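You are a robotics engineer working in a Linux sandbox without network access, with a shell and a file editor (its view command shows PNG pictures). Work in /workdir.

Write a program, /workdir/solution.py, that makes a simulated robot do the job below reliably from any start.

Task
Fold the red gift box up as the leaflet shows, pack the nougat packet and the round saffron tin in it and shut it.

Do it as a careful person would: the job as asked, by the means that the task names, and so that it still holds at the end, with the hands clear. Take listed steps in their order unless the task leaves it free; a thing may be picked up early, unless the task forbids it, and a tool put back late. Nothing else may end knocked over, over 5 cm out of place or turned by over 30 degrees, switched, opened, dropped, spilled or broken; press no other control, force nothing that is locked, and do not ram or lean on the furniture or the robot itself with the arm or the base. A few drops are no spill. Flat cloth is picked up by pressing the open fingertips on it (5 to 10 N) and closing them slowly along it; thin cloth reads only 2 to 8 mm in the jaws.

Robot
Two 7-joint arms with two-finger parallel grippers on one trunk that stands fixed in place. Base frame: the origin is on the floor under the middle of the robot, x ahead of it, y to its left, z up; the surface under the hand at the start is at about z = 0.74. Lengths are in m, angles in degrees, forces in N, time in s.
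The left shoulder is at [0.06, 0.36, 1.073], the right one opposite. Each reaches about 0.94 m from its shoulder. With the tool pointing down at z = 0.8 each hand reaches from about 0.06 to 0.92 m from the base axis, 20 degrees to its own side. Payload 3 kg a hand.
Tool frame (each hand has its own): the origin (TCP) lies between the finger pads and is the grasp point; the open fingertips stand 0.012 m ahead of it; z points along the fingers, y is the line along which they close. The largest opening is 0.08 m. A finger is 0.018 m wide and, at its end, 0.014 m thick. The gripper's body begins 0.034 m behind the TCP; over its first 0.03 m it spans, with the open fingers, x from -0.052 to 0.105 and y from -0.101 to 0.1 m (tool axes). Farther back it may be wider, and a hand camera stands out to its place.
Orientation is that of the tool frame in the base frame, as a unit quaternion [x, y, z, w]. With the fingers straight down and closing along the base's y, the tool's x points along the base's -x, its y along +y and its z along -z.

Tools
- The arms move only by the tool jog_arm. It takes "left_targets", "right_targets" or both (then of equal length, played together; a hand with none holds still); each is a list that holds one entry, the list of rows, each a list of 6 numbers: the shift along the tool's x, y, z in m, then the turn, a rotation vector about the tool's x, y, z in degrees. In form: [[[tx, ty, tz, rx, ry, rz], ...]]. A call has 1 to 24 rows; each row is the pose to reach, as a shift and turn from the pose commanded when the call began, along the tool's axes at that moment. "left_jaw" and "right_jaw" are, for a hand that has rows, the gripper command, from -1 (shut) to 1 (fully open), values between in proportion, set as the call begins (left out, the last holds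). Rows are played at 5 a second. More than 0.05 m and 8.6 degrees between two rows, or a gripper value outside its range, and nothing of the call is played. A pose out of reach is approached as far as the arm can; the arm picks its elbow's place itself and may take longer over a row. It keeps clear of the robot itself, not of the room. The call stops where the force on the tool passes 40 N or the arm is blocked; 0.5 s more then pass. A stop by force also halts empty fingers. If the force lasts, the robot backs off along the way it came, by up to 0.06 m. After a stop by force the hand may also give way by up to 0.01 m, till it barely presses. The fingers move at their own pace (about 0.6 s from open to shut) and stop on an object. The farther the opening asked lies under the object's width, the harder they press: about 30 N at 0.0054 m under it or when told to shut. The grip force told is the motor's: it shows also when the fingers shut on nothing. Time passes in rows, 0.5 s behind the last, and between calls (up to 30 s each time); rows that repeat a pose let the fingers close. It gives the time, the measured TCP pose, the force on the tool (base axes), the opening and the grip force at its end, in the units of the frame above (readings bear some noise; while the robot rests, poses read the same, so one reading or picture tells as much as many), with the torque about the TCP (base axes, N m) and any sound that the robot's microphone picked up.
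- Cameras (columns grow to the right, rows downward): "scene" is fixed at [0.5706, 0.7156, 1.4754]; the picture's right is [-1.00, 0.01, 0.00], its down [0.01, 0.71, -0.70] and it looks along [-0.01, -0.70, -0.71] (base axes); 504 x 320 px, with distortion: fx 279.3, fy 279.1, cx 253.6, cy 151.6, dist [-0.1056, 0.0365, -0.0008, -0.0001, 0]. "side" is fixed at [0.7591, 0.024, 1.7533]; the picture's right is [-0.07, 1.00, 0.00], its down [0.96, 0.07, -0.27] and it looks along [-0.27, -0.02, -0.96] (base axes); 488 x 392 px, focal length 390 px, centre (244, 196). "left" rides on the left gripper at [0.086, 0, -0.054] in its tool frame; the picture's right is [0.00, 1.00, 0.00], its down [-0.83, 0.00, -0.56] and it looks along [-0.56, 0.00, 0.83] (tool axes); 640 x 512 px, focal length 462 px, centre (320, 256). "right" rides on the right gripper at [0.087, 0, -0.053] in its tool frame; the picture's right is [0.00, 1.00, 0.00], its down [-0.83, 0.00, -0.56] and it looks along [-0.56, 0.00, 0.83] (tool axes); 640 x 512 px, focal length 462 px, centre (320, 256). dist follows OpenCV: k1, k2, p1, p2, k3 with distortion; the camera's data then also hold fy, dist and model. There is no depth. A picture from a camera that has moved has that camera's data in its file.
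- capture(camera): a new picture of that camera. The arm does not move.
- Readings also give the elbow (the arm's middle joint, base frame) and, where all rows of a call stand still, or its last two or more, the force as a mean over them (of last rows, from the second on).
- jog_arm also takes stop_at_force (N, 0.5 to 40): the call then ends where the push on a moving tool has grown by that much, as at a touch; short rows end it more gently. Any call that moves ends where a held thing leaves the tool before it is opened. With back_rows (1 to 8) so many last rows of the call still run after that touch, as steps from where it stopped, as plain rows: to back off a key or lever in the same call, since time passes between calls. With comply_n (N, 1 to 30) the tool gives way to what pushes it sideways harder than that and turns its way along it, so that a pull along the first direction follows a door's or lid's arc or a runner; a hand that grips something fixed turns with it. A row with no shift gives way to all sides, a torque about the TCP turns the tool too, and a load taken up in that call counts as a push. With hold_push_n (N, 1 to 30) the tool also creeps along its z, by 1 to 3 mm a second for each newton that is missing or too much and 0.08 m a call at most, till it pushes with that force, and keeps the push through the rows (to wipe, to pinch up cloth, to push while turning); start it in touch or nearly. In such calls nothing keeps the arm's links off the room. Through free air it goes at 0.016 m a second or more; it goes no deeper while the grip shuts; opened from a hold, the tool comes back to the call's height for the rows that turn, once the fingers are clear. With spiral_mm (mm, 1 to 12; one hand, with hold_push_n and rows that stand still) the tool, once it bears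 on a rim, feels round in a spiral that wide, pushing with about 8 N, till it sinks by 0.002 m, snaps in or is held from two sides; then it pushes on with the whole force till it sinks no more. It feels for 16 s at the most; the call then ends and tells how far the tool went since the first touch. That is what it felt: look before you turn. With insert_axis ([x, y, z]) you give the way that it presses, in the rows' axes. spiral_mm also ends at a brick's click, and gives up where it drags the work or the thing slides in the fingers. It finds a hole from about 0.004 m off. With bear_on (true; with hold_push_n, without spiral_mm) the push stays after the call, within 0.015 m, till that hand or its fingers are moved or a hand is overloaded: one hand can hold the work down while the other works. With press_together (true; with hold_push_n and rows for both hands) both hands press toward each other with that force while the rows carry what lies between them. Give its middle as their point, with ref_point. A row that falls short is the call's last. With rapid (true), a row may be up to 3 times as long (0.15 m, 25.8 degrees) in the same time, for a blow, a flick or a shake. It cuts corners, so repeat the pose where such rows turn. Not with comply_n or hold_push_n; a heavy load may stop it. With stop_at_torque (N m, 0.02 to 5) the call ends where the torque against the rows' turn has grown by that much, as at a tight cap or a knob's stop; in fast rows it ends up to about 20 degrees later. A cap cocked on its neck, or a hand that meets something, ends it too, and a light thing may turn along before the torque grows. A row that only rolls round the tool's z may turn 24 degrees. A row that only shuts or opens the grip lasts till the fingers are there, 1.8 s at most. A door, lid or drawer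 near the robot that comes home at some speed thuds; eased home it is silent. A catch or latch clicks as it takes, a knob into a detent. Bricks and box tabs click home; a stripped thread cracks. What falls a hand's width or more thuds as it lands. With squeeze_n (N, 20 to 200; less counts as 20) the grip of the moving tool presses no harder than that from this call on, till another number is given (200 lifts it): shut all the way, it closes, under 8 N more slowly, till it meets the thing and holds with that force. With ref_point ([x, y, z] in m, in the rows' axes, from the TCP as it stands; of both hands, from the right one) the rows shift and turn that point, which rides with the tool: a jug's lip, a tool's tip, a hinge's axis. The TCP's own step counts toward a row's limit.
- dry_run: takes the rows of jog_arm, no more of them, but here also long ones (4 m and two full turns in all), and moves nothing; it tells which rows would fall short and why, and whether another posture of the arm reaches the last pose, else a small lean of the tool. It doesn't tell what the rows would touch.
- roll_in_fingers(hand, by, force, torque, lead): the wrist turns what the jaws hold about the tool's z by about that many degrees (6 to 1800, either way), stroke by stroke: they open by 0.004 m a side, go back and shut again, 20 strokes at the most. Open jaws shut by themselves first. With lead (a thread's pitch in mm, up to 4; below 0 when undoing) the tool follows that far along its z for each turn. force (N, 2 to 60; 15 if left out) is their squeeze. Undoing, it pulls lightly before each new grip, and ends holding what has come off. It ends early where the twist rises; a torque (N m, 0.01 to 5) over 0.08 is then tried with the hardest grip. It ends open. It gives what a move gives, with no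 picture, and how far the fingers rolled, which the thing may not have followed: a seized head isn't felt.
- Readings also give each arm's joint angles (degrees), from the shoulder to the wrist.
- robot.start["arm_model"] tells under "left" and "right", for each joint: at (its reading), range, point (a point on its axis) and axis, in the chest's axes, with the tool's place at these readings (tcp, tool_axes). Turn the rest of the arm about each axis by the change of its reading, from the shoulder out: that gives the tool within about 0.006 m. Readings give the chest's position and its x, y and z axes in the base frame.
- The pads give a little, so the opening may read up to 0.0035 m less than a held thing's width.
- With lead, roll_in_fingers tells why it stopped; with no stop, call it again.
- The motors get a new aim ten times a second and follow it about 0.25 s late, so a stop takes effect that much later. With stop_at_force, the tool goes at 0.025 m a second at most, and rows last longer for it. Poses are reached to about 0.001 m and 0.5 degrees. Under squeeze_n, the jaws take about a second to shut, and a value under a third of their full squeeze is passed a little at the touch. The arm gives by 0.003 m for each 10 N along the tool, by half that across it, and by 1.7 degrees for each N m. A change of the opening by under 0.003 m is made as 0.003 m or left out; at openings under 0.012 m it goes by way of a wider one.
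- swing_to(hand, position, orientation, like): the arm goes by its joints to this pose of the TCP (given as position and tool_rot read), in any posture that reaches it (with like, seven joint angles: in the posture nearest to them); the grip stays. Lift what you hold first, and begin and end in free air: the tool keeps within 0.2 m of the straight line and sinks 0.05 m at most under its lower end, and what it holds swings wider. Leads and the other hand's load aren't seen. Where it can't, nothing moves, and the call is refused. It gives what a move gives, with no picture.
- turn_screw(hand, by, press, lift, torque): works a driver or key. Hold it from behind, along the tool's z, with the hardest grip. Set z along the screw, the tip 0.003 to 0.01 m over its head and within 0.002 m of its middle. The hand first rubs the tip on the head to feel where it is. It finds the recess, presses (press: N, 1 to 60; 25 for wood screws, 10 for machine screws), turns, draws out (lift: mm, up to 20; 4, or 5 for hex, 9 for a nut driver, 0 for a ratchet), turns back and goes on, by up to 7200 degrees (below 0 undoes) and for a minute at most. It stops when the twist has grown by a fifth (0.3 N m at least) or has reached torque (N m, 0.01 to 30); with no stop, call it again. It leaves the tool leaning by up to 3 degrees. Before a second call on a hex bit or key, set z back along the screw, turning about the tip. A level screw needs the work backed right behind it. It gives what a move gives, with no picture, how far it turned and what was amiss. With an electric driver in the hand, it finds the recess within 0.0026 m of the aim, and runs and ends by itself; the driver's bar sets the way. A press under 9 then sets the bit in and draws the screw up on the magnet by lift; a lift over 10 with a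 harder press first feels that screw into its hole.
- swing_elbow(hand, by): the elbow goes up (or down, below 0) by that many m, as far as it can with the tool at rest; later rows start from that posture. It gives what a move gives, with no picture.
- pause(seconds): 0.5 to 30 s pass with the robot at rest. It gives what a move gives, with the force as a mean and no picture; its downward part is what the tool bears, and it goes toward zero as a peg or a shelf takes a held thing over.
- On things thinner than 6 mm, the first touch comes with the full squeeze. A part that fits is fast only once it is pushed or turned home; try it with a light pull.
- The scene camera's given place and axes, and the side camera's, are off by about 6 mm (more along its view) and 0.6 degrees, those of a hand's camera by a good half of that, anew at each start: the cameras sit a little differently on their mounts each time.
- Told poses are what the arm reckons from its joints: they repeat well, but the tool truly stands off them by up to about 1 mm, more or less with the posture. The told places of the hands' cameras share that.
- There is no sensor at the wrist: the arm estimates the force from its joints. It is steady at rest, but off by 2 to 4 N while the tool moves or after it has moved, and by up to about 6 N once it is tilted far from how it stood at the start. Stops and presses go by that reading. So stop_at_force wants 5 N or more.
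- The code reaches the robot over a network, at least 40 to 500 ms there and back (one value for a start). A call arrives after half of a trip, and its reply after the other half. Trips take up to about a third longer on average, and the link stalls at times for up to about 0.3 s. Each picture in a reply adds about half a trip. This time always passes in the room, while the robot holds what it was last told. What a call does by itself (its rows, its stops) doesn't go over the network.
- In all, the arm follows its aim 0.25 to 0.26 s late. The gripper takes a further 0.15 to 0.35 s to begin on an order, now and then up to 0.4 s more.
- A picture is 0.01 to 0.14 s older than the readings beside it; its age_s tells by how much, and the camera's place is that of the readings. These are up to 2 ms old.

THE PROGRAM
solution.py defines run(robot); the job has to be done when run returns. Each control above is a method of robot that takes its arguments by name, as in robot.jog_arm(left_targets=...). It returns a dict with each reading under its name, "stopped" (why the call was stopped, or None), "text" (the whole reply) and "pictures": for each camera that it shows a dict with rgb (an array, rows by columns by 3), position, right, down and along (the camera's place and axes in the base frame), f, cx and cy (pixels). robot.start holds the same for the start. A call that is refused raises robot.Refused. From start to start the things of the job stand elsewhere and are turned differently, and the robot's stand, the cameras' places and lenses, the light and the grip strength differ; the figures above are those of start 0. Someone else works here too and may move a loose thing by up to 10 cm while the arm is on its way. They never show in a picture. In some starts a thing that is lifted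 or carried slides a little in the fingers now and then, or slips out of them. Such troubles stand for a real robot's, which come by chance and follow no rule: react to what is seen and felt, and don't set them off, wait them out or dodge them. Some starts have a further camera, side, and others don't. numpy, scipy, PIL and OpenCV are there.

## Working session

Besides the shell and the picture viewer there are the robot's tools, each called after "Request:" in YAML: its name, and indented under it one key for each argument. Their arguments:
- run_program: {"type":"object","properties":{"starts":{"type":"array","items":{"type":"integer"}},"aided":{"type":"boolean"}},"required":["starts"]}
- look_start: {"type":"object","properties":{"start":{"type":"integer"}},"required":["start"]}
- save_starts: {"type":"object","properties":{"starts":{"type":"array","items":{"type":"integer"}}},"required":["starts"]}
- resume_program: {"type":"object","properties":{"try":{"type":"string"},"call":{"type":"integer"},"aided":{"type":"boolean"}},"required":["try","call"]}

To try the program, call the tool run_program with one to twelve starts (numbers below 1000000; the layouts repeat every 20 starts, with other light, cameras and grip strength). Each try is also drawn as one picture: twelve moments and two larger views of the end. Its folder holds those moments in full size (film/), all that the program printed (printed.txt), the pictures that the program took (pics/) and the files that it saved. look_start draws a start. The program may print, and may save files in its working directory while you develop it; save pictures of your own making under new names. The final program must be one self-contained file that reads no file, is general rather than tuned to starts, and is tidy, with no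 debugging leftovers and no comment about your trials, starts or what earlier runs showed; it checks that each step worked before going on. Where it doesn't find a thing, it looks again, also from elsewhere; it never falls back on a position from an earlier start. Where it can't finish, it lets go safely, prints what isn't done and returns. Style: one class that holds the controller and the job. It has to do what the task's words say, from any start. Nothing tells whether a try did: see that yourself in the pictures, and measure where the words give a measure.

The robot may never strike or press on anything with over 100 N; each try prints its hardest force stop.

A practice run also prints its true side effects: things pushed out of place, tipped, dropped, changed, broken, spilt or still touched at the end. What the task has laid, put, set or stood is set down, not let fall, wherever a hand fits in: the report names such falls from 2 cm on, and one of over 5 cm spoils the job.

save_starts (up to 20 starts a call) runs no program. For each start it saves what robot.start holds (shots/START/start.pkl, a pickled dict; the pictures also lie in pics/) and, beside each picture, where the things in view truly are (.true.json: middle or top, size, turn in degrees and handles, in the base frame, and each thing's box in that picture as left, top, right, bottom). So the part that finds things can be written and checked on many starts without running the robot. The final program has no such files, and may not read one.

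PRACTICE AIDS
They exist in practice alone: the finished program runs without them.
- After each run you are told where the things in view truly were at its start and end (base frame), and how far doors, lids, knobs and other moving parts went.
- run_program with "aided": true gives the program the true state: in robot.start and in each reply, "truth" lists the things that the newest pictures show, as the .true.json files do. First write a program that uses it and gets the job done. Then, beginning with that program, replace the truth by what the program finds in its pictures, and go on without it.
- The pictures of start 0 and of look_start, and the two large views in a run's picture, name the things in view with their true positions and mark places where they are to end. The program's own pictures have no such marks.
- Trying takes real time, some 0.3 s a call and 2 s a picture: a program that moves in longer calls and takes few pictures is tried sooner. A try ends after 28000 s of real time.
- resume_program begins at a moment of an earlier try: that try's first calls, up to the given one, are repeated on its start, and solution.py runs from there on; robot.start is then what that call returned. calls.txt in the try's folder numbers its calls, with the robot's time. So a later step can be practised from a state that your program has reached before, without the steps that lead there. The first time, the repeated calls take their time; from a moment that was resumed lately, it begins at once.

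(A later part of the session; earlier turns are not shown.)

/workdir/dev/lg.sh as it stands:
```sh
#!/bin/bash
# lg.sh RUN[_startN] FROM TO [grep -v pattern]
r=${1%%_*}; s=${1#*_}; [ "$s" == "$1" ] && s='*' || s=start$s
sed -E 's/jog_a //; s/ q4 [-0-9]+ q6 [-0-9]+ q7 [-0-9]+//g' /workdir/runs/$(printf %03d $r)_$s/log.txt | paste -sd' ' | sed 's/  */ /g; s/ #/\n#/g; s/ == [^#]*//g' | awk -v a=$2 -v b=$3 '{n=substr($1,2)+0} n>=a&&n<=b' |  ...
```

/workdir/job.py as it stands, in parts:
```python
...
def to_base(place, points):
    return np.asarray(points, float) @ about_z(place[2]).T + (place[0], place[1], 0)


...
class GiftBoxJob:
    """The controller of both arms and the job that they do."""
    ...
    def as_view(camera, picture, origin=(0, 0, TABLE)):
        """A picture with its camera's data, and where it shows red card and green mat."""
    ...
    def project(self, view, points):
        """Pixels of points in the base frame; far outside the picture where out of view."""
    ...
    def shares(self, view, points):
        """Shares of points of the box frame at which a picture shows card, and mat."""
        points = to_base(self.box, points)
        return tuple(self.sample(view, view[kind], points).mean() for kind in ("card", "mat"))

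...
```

Request:
resume_program:
  try: "088_start4"
  call: 74
  aided: true

```text
start 4: the program ran to its end; ended at 215 s after 55 calls; force stops 0; side effects: gift box right inner is still touched; picture: runs/089_start4/film.png
truly, at the start (base frame, m): red gift box middle [0.469, 0.129, 0.741], turned -33.0 degrees; nougat packet middle [0.623, -0.387, 0.759], turned -169.0 degrees; red gift box inside top [0.471, 0.132, 0.742], turned -33.0 degrees; round saffron tin middle [0.598, -0.293, 0.758], turned -157.0 degrees; red gift box right back ear middle [0.606, 0.142, 0.741], turned to 0.0 degrees (shut 90.0, open 0.0); red gift box right lid wing middle [0.648, 0.22, 0.741], turned to 0.0 degrees (shut 90.0, open 0.0); red gift box back wall middle [0.516, 0.202, 0.741], turned to -0.0 degrees (shut 90.0, open 0.0); red gift box right outer wall middle [0.567, 0.065, 0.741], turned to -0.0 degrees (shut 90.0, open 0.0); red gift box right wall top middle [0.595, 0.047, 0.741], turned to 0.0 degrees (shut 90.0, open 0.0); red gift box lid middle [0.563, 0.274, 0.741], turned to 0.0 degrees (shut 90.0, open 0.0); red gift box right inner wall middle [0.623, 0.029, 0.741], turned to 0.0 degrees (shut 90.0, open 0.0); gift board middle [0.611, -0.343, 0.744], turned -165.0 degrees; red gift box tuck flap middle [0.608, 0.343, 0.741], turned to -0.0 degrees (shut 90.0, open 0.0); red gift box right front ear middle [0.514, -0.002, 0.741], turned to -0.0 degrees (shut 90.0, open 0.0); red gift box left lid wing middle [0.479, 0.33, 0.741], turned to 0.0 degrees (shut 90.0, open 0.0); red gift box left back ear middle [0.425, 0.259, 0.741], turned to 0.0 degrees (shut 90.0, open 0.0)
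truly, at the end (base frame, m): red gift box middle [0.459, 0.235, 0.741], turned -34.0 degrees; nougat packet middle [0.623, -0.387, 0.759], turned -169.0 degrees; red gift box inside top [0.461, 0.238, 0.742], turned -34.0 degrees; round saffron tin middle [0.598, -0.293, 0.758], turned -157.0 degrees; red gift box right inner wall middle [0.611, 0.132, 0.741], turned to 0.4 degrees (shut 90.0, open 0.0); red gift box right wall top middle [0.583, 0.151, 0.741], turned to -0.3 degrees (shut 90.0, open 0.0); red gift box tuck flap middle [0.601, 0.447, 0.742], turned to 0.9 degrees (shut 90.0, open 0.0); red gift box right outer wall middle [0.556, 0.169, 0.741], turned to -0.1 degrees (shut 90.0, open 0.0); red gift box right front ear middle [0.516, 0.126, 0.77], turned to -0.3 degrees (shut 90.0, open 0.0); red gift box right back ear middle [0.596, 0.245, 0.741], turned to 0.1 degrees (shut 90.0, open 0.0); red gift box lid middle [0.555, 0.378, 0.741], turned to 0.2 degrees (shut 90.0, open 0.0); red gift box left lid wing middle [0.472, 0.435, 0.741], turned to 0.3 degrees (shut 90.0, open 0.0); red gift box right lid wing middle [0.639, 0.323, 0.741], turned to 0.5 degrees (shut 90.0, open 0.0); red gift box front wall middle [0.426, 0.186, 0.772], turned to 85.5 degrees (shut 90.0, open 0.0); red gift box back wall middle [0.507, 0.307, 0.741], turned to -0.0 degrees (shut 90.0, open 0.0); red gift box left back ear middle [0.417, 0.366, 0.741], turned to 0.0 degrees (shut 90.0, open 0.0)
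truly, parts that move: red gift box right back ear turns from 90 (shut) to 0 (open) degrees: 0 at the start, 0 to 0.1 on the way, 0.1 at the end; red gift box right lid wing turns from 90 (shut) to 0 (open) degrees: 0 at the start, 0 to 0.5 on the way, 0.5 at the end; red gift box back wall turns from 90 (shut) to 0 (open) degrees: -0 at the start, -0 to 1.6 on the way, -0 at the end; red gift box right outer wall turns from 90 (shut) to 0 (open) degrees: -0 at the start, -0.1 to -0 on the way, -0.1 at the end; red gift box right wall top turns from 90 (shut) to 0 (open) degrees: 0 at the start, -0.4 to 0 on the way, -0.3 at the end; red gift box lid turns from 90 (shut) to 0 (open) degrees: 0 at the start, 0 to 6.6 on the way, 0.2 at the end; red gift box right inner wall turns from 90 (shut) to 0 (open) degrees: 0 at the start, 0 to 0.4 on the way, 0.4 at the end; red gift box tuck flap turns from 90 (shut) to 0 (open) degrees: -0 at the start, -0.5 to 12.2 on the way, 0.9 at the end
TROUBLE raise_back_wall a flap does not come up from the table
```

Request:
resume_program:
  try: "088_start4"
  call: 234
  aided: true

```text
start 4: the program ran to its end; ended at 658 s after 115 calls; force stops 0; side effects: gift box front is still touched; picture: runs/090_start4/film.png
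truly, at the start (base frame, m): red gift box middle [0.469, 0.129, 0.741], turned -33.0 degrees; nougat packet middle [0.623, -0.387, 0.759], turned -169.0 degrees; red gift box inside top [0.471, 0.132, 0.742], turned -33.0 degrees; round saffron tin middle [0.598, -0.293, 0.758], turned -157.0 degrees; red gift box right back ear middle [0.606, 0.142, 0.741], turned to 0.0 degrees (shut 90.0, open 0.0); red gift box right lid wing middle [0.648, 0.22, 0.741], turned to 0.0 degrees (shut 90.0, open 0.0); red gift box back wall middle [0.516, 0.202, 0.741], turned to -0.0 degrees (shut 90.0, open 0.0); red gift box right outer wall middle [0.567, 0.065, 0.741], turned to -0.0 degrees (shut 90.0, open 0.0); red gift box right wall top middle [0.595, 0.047, 0.741], turned to 0.0 degrees (shut 90.0, open 0.0); red gift box lid middle [0.563, 0.274, 0.741], turned to 0.0 degrees (shut 90.0, open 0.0); red gift box right inner wall middle [0.623, 0.029, 0.741], turned to 0.0 degrees (shut 90.0, open 0.0); gift board middle [0.611, -0.343, 0.744], turned -165.0 degrees; red gift box tuck flap middle [0.608, 0.343, 0.741], turned to -0.0 degrees (shut 90.0, open 0.0); red gift box right front ear middle [0.514, -0.002, 0.741], turned to -0.0 degrees (shut 90.0, open 0.0); red gift box left lid wing middle [0.479, 0.33, 0.741], turned to 0.0 degrees (shut 90.0, open 0.0); red gift box left back ear middle [0.425, 0.259, 0.741], turned to 0.0 degrees (shut 90.0, open 0.0)
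truly, at the end (base frame, m): red gift box middle [0.489, 0.205, 0.741], turned -90.0 degrees; nougat packet middle [0.494, 0.236, 0.752], turned 178.0 degrees; round saffron tin middle [0.485, 0.179, 0.751], turned -158.0 degrees; red gift box left outer wall middle [0.489, 0.291, 0.772], turned to 89.6 degrees (shut 90.0, open 0.0); red gift box left inner wall middle [0.489, 0.286, 0.773], turned to 90.6 degrees (shut 90.0, open 0.0); red gift box left wall top middle [0.489, 0.288, 0.803], turned to 88.7 degrees (shut 90.0, open 0.0); red gift box left back ear middle [0.521, 0.288, 0.771], turned to 89.5 degrees (shut 90.0, open 0.0); red gift box left front ear middle [0.458, 0.289, 0.77], turned to 89.5 degrees (shut 90.0, open 0.0); red gift box front wall middle [0.433, 0.205, 0.772], turned to 90.2 degrees (shut 90.0, open 0.0); red gift box right front ear middle [0.457, 0.121, 0.77], turned to 89.5 degrees (shut 90.0, open 0.0); red gift box right inner wall middle [0.488, 0.124, 0.773], turned to 89.6 degrees (shut 90.0, open 0.0); red gift box right wall top middle [0.488, 0.121, 0.803], turned to 89.8 degrees (shut 90.0, open 0.0); red gift box right outer wall middle [0.488, 0.119, 0.772], turned to 89.6 degrees (shut 90.0, open 0.0); red gift box left lid wing middle [0.516, 0.283, 0.856], turned to 86.8 degrees (shut 90.0, open 0.0); red gift box right back ear middle [0.52, 0.121, 0.771], turned to 89.5 degrees (shut 90.0, open 0.0); red gift box back wall middle [0.545, 0.204, 0.772], turned to 89.3 degrees (shut 90.0, open 0.0)
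truly, parts that move: red gift box right back ear turns from 90 (shut) to 0 (open) degrees: 0 at the start, -12.3 to 152.9 on the way, 89.5 at the end; red gift box right lid wing turns from 90 (shut) to 0 (open) degrees: 0 at the start, -0.5 to 0.1 on the way, -0.5 at the end; red gift box back wall turns from 90 (shut) to 0 (open) degrees: -0 at the start, -0 to 146.5 on the way, 89.3 at the end; red gift box right outer wall turns from 90 (shut) to 0 (open) degrees: -0 at the start, -1.1 to 90.5 on the way, 89.6 at the end; red gift box right wall top turns from 90 (shut) to 0 (open) degrees: 0 at the start, -0.4 to 90.9 on the way, 89.8 at the end; red gift box lid turns from 90 (shut) to 0 (open) degrees: 0 at the start, 0 to 19.4 on the way, 7.2 at the end; red gift box right inner wall turns from 90 (shut) to 0 (open) degrees: 0 at the start, 0 to 138.7 on the way, 89.6 at the end; red gift box tuck flap turns from 90 (shut) to 0 (open) degrees: -0 at the start, -38.5 to 86.7 on the way, -4.5 at the end
== 286 t538 fold_right_wall [+1 +1 +0] F=90 B=89 lid=7 LFe=90 RFe=90 LBe=90 RBe=90 Lo=90 Lt=89 Li=91 Ro=90 Rt=90 Ri=90 Lw=5 
== 307 t577 pack nougat packet [+1 +1 +0] F=90 B=89 lid=7 tuck=-4 LFe=90 RFe=90 LBe=90 RBe=90 Lo=90 Lt=89 Li=91 Ro=90 Rt=90 Ri=90 Lw=5 nou[-29   5  12] rou[503 108  18] 
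== 328 t612 pack saffron tin [+5 +1 +0] F=90 B=89 lid=7 tuck=-4 LFe=90 RFe=90 LBe=90 RBe=90 Lo=90 Lt=89 Li=91 Ro=90 Rt=90 Ri=90 Lw=5 nou[-27   5  12] rou[30 -3 11] 
TROUBLE fold_wings nothing to press on
```

```bash
cd /workdir; stat -c '%y %n' runs/089*/log.txt runs/090*/state_* runs/090*/log.txt; dev/lg.sh 89 75 130 'pause' | sed 's/F=8[56] //'; echo; dev/lg.sh 90 286 350 'pause|left$' | sed -E 's/F=90 B=89 //; s/LFe.*Ri=90 //; s/LFe=.*//'
```

```text
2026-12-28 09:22:44.414590568 +0000 runs/089_start4/log.txt
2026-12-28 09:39:50.945369691 +0000 runs/090_start4/state_286.pkl
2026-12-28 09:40:42.545026500 +0000 runs/090_start4/state_307.pkl
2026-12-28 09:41:22.669556406 +0000 runs/090_start4/state_328.pkl
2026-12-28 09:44:12.098532739 +0000 runs/090_start4/log.txt
#75 raise_back_wall:702 l p[0 54 72] F[0 2 -3] w0 [+0 +1 -0] F=86
#76 raise_back_wall:702 l p[-15 304 112] F[-1 2 -3] w0
#77 hold_panel:567 r p[173 1 23] F[0 -1 0] w76
#78 press:273 r p[173 0 14] F[-1 -4 8] w76
#79 press:273 r p[173 1 14] F[-2 -7 18] w76
#80 press:273 r p[173 1 14] F[-3 -10 22] w76
#82 captu refit:393 left
#83 captu refit:393 right fit 55 [461.8 238.2 -34.1] [-2 -3 -1] F=8
#84 feel_edge:622 l p[-15 306 17] F[1 3 -1] w0 [-2 -3 -1] F=86
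#85 feel_edge:623 l p[-15 306 12] F[1 3 0] w0
#86 feel_edge:625 l p[-15 301 13] F[-1 4 -2] w0
#87 feel_edge:628 l p[-15 300 12] F[-1 4 -1] w0
#88 feel_edge:628 l p[-15 300 12] F[-2 4 -1] w0
#89 feel_edge:628 l p[-15 299 13] F[-1 4 -1] w0
#90 feel_edge:628 l p[-15 298 12] F[-1 3 -2] w0
#91 feel_edge:628 l p[-15 297 13] F[0 3 -1] w0
#92 feel_edge:628 l p[-15 296 13] F[0 3 -1] w0
#93 feel_edge:628 l p[-15 294 12] F[0 3 -2] w0
#94 feel_edge:628 l p[-15 293 13] F[0 2 -3] w0
#95 feel_edge:628 l p[-15 292 12] F[0 3 -2] w0
#96 feel_edge:628 l p[-15 292 12] F[-1 5 -1] w0
#97 feel_edge:628 l p[-15 292 13] F[-1 7 -2] w0 felt -2.9 low 0.0 [-2 -3 -1] F=8
#98 lift_edge:659 l p[-18 286 40] F[-5 11 -3] w0 [-1 -5 +0] lid=5 tuck=12
#99 lift_edge:661 l p[-15 299 13] F[0 2 -2] w0 [-1 -3 +0] F=86
#100 lift_edge:663 l p[-15 291 13] F[-1 6 -2] w0
#101 lift_edge:665 l p[-15 241 59] F[-3 2 -3] w0 [-1 -4 +0] F=86
#103 captu bare:403 left
#104 lift_edge:668 l p[-16 304 18] F[-1 0 0] w0
#105 lift_edge:669 l p[-16 299 13] F[-1 1 -1] w0
#106 lift_edge:659 l p[-18 285 40] F[-3 10 -1] w0 [-1 -6 +0] lid=7 tuck=8
#107 lift_edge:661 l p[-15 299 13] F[1 2 0] w0 [-1 -4 +0] F=86
#108 lift_edge:663 l p[-15 290 13] F[1 1 -2] w0
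#109 lift_edge:665 l p[-16 241 58] F[0 2 -1] w0
#111 captu bare:403 left
#112 lift_edge:668 l p[-15 303 17] F[1 2 -1] w0
#113 lift_edge:669 l p[-15 299 13] F[1 2 -2] w0
#114 lift_edge:659 l p[-17 285 40] F[-3 11 -2] w0 [-1 -6 +0] lid=6 tuck=4
#115 lift_edge:661 l p[-16 299 13] F[-1 2 0] w0 [-1 -4 +0] F=86
#116 lift_edge:663 l p[-15 291 13] F[-1 2 -2] w0
#117 lift_edge:665 l p[-15 240 59] F[2 4 -3] w0
#119 captu bare:403 left
#120 lift_edge:668 l p[-15 304 17] F[0 2 -2] w0
#121 lift_edge:669 l p[-15 299 12] F[-2 2 -1] w0
#122 lift_edge:659 l p[-17 285 39] F[-3 10 -2] w0 [-1 -6 +0] lid=6 tuck=5
#123 lift_edge:661 l p[-15 299 13] F[1 1 -1] w0 [+0 -5 +0] F=86
#124 lift_edge:663 l p[-15 290 13] F[1 3 -4] w0
#125 lift_edge:665 l p[-15 241 58] F[0 3 -3] w0
#127 captu bare:403 left [-1 -4 +0] F=86
#128 lift_edge:668 l p[-15 304 18] F[-1 1 -1] w0
#129 lift_edge:669 l p[-15 299 13] F[-1 0 -1] w0 TROUBLE raise_back_wall a flap does not come up from the table

#286 release_front:601 l p[-170 -70 130] F[0 2 -4] w28 [+1 +1 +0] lid=7 Lw=5#287 find_gift:877 r
#289 captu find_gift:878 right spot 0.16 [622.5 -383.6 192. ] [0.5 -3.4]
#290 take_gift:898 r p[596 121 120] F[2 1 1] w68
#292 captu sight_gift:885 right spot 0.29 [627.7 -382.6 192. ] [-4.7 -4.4] spot 0.27 [623. -383.8 192. ] [0. -3.2]
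#293 take_gift:900 r p[596 122 55] F[1 1 1] w68
#294 take_gift:901 r p[596 123 30] F[1 0 0] w68
#296 captu take_gift:902 right spot 0.11 [622.5 -383.6 192. ] [0.5 -3.4]
#297 take_gift:905 r p[596 123 30] F[1 0 0] w48
#298 take_gift:906 r p[596 122 65] F[1 1 -2] w48 [+1 +1 +0] lid=7 tuck=-4 Lw=5 nou[597 133 54] r
#299 put_gift:919 r p[82 -22 108] F[1 1 0] w48 [+1 +1 +0] lid=7 tuck=-4 Lw=5 nou[84 -11 96]tilt6
#300 put_gift:919 r p[-30 -6 50] F[0 0 1] w48 [+1 +1 +0] lid=7 tuck=-4 Lw=5 nou[-28 5 39]tilt6 r
#301 put_gift:922 r p[-30 -6 28] F[0 0 0] w48 [+1 +1 +0] lid=7 tuck=-4 Lw=5 nou[-28 5 17]tilt6 r
#302 put_gift:923 r p[-30 -6 28] F[0 0 1] w55 [+1 +1 +0] lid=7 tuck=-4 Lw=5 nou[-29 5 12] rou[50
#303 put_gift:924 r p[-29 -6 87] F[0 0 -1] w55
#304 packed:928 r p[0 -24 142] F[2 1 0] w55
#306 captu packed:929 right spot 0.25 [494.4 241. 180. ] [0.6 -2. ]
#307 packed:930 r p[230 -41 153] F[0 0 1] w55#308 find_gift:877 r p[399 -20 330] F[1 -1 0] w68
#310 captu find_gift:878 right spot 0.28 [600.1 -289.8 180. ] [-2.1 -3.2]
#311 take_gift:898 r p[499 109 120] F[0 1 0] w68
#313 captu sight_gift:885 right spot 0.46 [600.4 -289.5 180. ] [-2.4 -3.5] spot 0.39 [598.5 -289.3 180. ] [-0.5 -3.7]
#314 take_gift:900 r p[499 107 55] F[0 0 0] w68
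#315 take_gift:901 r p[500 108 31] F[1 1 -1] w68
#317 captu take_gift:902 right spot 0.15 [599.4 -289.1 180. ] [-1.4 -3.9]
#318 take_gift:905 r p[500 108 31] F[1 1 0] w50
#319 take_gift:906 r p[499 107 65] F[0 1 1] w50 [+1 +1 +0] lid=7 tuck=-4 Lw=5 nou[-29 5 12] rou[
#320 put_gift:919 r p[26 -4 75] F[0 0 0] w50 [+1 +1 +0] lid=7 tuck=-4 Lw=5 nou[-29 5 12] rou[30 
#321 put_gift:919 r p[26 -4 59] F[0 0 0] w50 [+1 +1 +0] lid=7 tuck=-4 Lw=5 nou[-29 5 12] rou[29 
#322 put_gift:922 r p[26 -4 36] F[1 0 1] w50 [+1 +1 +0] lid=7 tuck=-4 Lw=5 nou[-29 5 12] rou[29 
#323 put_gift:923 r p[26 -4 36] F[1 0 1] w56 [+5 +1 +0] lid=7 tuck=-4 Lw=5 nou[-27 5 12] rou[30 
#324 put_gift:924 r p[26 -4 88] F[1 2 0] w56
#325 packed:928 r p[0 -24 142] F[1 0 0] w56
#327 captu packed:929 right spot 0.65 [487.4 183.6 180. ] [-0.4 -3.6]
#328 packed:930 r p[230 -41 152] F[0 0 0] w56#329 pinch_front:591 r p[44 -64 50] F[0 -1 2] w40
#330 pinch_front:593 r p[45 -56 50] F[0 0 1] w23
#331 pinch_front:594 r p[45 -57 50] F[0 0 1] w8
#332 pinch_front:595 r p[45 -57 50] F[0 0 1] w2 [+5 -2 +0] lid=8 tuck=-4 Lw=5 nou[-26 4 12] rou[
#333 pinch_front:596 r p[45 -57 50] F[2 -2 6] w2
#334 fold_wing:962 l p[-240 -20 156] F[-1 1 0] w48 [+5 -1 +0] lid=8 tuck=-4 Lw=5 nou[-26 4 12] r
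#335 swing set_elbow:267 l p[-239 -20 157] F[-1 1 0] w48
#336 fold_wing:964 l p[-129 108 120] F[-2 0 -1] w48 [+5 -2 +0] lid=8 tuck=-4 Lw=5 nou[-26 4 12] 
#337 fold_wing:965 l p[-69 55 119] F[-4 0 -1] w48 [+6 -1 -1] lid=4 tuck=-4 Lw=125 nou[-26 5 12] 
#338 fold_wing:968 l p[-69 41 119] F[-1 1 0] w32 [+6 -1 -1] lid=4 tuck=-4 Lw=119 nou[-25 5 12] r
#339 fold_wing:968 l p[-69 46 120] F[-2 1 -2] w22 [+6 -1 -1] lid=3 tuck=-4 Lw=128 nou[-25 5 12] 
#340 fold_wing:968 l p[-69 50 120] F[0 2 0] w11 [+6 -1 -1] lid=3 tuck=-4 Lw=149 nou[-25 5 12] ro
#342 fold_wing:970 l p[-115 46 130] F[-1 -1 -2] w40 [+6 -1 -1] lid=3 tuck=-4 Lw=87 nou[-26 4 12]
#343 fold_wing:971 l p[-180 20 176] F[-1 -1 -3] w40 [+5 -1 -1] lid=7 tuck=-4 Lw=87 nou[-26 4 12]
#344 hold_rim:577 l p[-97 -1 77] F[-2 0 -1] w76 [+5 -1 +0] lid=7 tuck=-4 Lw=87 nou[-26 4 12] rou
#345 press:273 l p[-97 0 64] F[-2 2 0] w76
#346 press:273 l p[-97 -1 58] F[-1 1 -1] w76
#347 press:273 l p[-97 0 52] F[-2 1 -2] w76
#348 press:273 l p[-97 -1 46] F[-3 2 -2] w76
#349 press:273 l p[-97 -1 40] F[-3 0 0] w76 TROUBLE fold_wings nothing to press on
```

```bash
cd /workdir; cat tmp/ov.py | head -40; ls runs/088_start4/pics | tr '\n' ' ' | sed 's/[0-9]*_[a-z]*.json //g' | cut -c1-900; dev/lg.sh 88_4 109 183 | grep -E "captu|fit" | cut -c1-130
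```

```text
import sys; sys.path.insert(0,'/workdir')
from tmp.cal import *
def load(run,call):
    j=GiftBoxJob(R); j.__dict__.update(pickle.load(open(glob.glob('/workdir/runs/%03d_*/state_%03d.pkl'%(run,call))[0],'rb'))); return j
def overlay(j,V,E,reach=7,size=(640,512)):
    ims=[]
    for v in V:
        r,e,px=resid(j,v,E,reach=reach); im=v['rgb'][:,:,::-1].copy()
        for p in j.project(v,to_base(j.box,at_height(E[:,:2],2))):
            if abs(p).max()<2000: cv2.circle(im,(int(p[0]),int(p[1])),1,(255,255,0),-1)
        for p in px: cv2.circle(im,(int(p[0]),int(p[1])),2,(0,255,255),-1)
        ims.append(cv2.resize(im[::-1,::-1],size,interpolation=cv2.INTER_AREA))
    return ims
if __name__=='__main__':
    j=load(82,118); V=views('082')[-2:]; j.box=(555,272.5,-85.5); print(j.mount_error)
    cv2.imwrite('tmp/a.png',np.hstack(overlay(j,V,PANEL_EDGES)))
000_left.png 000_right.png 000_scene.png 000_side.png 002_left.png 003_right.png 004_scene.png 008_left.png 009_right.png 012_left.png 013_right.png 017_left.png 018_right.png 022_left.png 023_right.png 026_left.png 027_right.png 038_left.png 039_right.png 040_scene.png 043_left.png 044_right.png 048_left.png 049_right.png 053_left.png 054_right.png 085_right.png 099_left.png 101_right.png 124_left.png 157_left.png 158_right.png 167_left.png 168_right.png 184_left.png 185_right.png 194_left.png 195_right.png 211_left.png 212_right.png 223_left.png 224_right.png 233_left.png 234_right.png 256_left.png 
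#127 pause refit:393
#128 captu refit:393 left
#129 captu refit:393 right fit 39 [550.5 278. -85.1] [-2 +6 +0] F=6
#136 pause refit:393
#137 captu refit:393 left
#138 captu refit:393 right fit 39 [555.8 278.2 -86.1] [-0 +4 +0] F=7
#150 pause refit:393
#151 captu refit:393 left
#152 captu refit:393 right fit 39 [559.3 280.2 -86.5] [+1 -0 +0] F=7
#159 pause refit:393
#160 captu refit:393 left
#161 captu refit:393 right fit 41 [562.1 280.8 -85.9] [+1 -1 +1] F=7
#174 pause refit:393
#175 captu refit:393 left
#176 captu refit:393 right fit 29 [558.4 280.2 -85.2] [-0 +4 +0] F=7
```

```bash
cd /workdir; cat > tmp/v.py <<'E'
import sys; sys.path.insert(0,'/workdir')
import pickle,glob,json,numpy as np,cv2,job
from job import *
np.set_printoptions(precision=2,suppress=True,linewidth=200)
def folder(r): a,b=r.split('_'); return '/workdir/runs/%03d_start%s'%(int(a),b)
def load(r,call):
    j=GiftBoxJob.__new__(GiftBoxJob); j.__dict__.update(pickle.load(open(folder(r)+'/state_%03d.pkl'%call,'rb'))); return j
def view(j,r,n):
    f,=glob.glob(folder(r)+'/pics/%03d_*.png'%n); d=json.load(open(f[:-3]+'json')); cam=f.split('_')[-1][:-4]
    d['rgb']=cv2.imread(f)[...,::-1]; return j.as_view(cam,d,j.origin.get({'left':-1,'right':1}.get(cam),(0,0,740)))
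def draw(j,v,*sets,size=(480,384)):
    im=v['rgb'][...,::-1].copy()
    for P,c in zip(sets,((255,255,0),(0,255,255),(255,0,255),(255,255,255))):
        for p in j.project(v,to_base(j.box,P)):
            if abs(p).max()<2000: cv2.circle(im,(int(p[0]),int(p[1])),2,c,-1)
    return cv2.resize(im[::-1,::-1],size,interpolation=cv2.INTER_AREA)
def sheet(ims,n=3):
    ims=list(ims)+[ims[0]*0]*(-len(ims)%n); cv2.imwrite('/workdir/tmp/a.png',np.vstack([np.hstack(ims[i:i+n]) for i in range(0,len(ims),n)]))
E
cat > tmp/e1.py <<'E'
from v import *
j=load('88_4',147); ims=[]
for n,h,box in((158,-1,(550.5,278,-85)),(168,-1,(555.8,278.2,-86)),(184,1,(559.3,280.2,-86.5)),(194,1,(562,280.8,-86)),(211,1,(558,280,-85)),(212,-1,(558,280,-85))):
    j.box=box; v=view(j,'88_4',n)
    E=[np.array([(h*83.5,e*y,z) for y in range(16,33,4) for z in range(36,49,4)]) for e in(-1,1)]
    print(n,[np.round(j.shares(v,P),2) for P in E]); ims.append(draw(j,v,*E))
sheet(ims)
E
cd tmp; python e1.py
```

```text
158 [array([0., 0.], dtype=float32), array([0., 0.], dtype=float32)]
168 [array([0., 0.], dtype=float32), array([0., 0.], dtype=float32)]
184 [array([0., 0.], dtype=float32), array([0., 0.], dtype=float32)]
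194 [array([0., 0.], dtype=float32), array([0., 0.], dtype=float32)]
211 [array([0., 0.], dtype=float32), array([0., 0.], dtype=float32)]
212 [array([0., 0.], dtype=float32), array([0., 0.], dtype=float32)]
```

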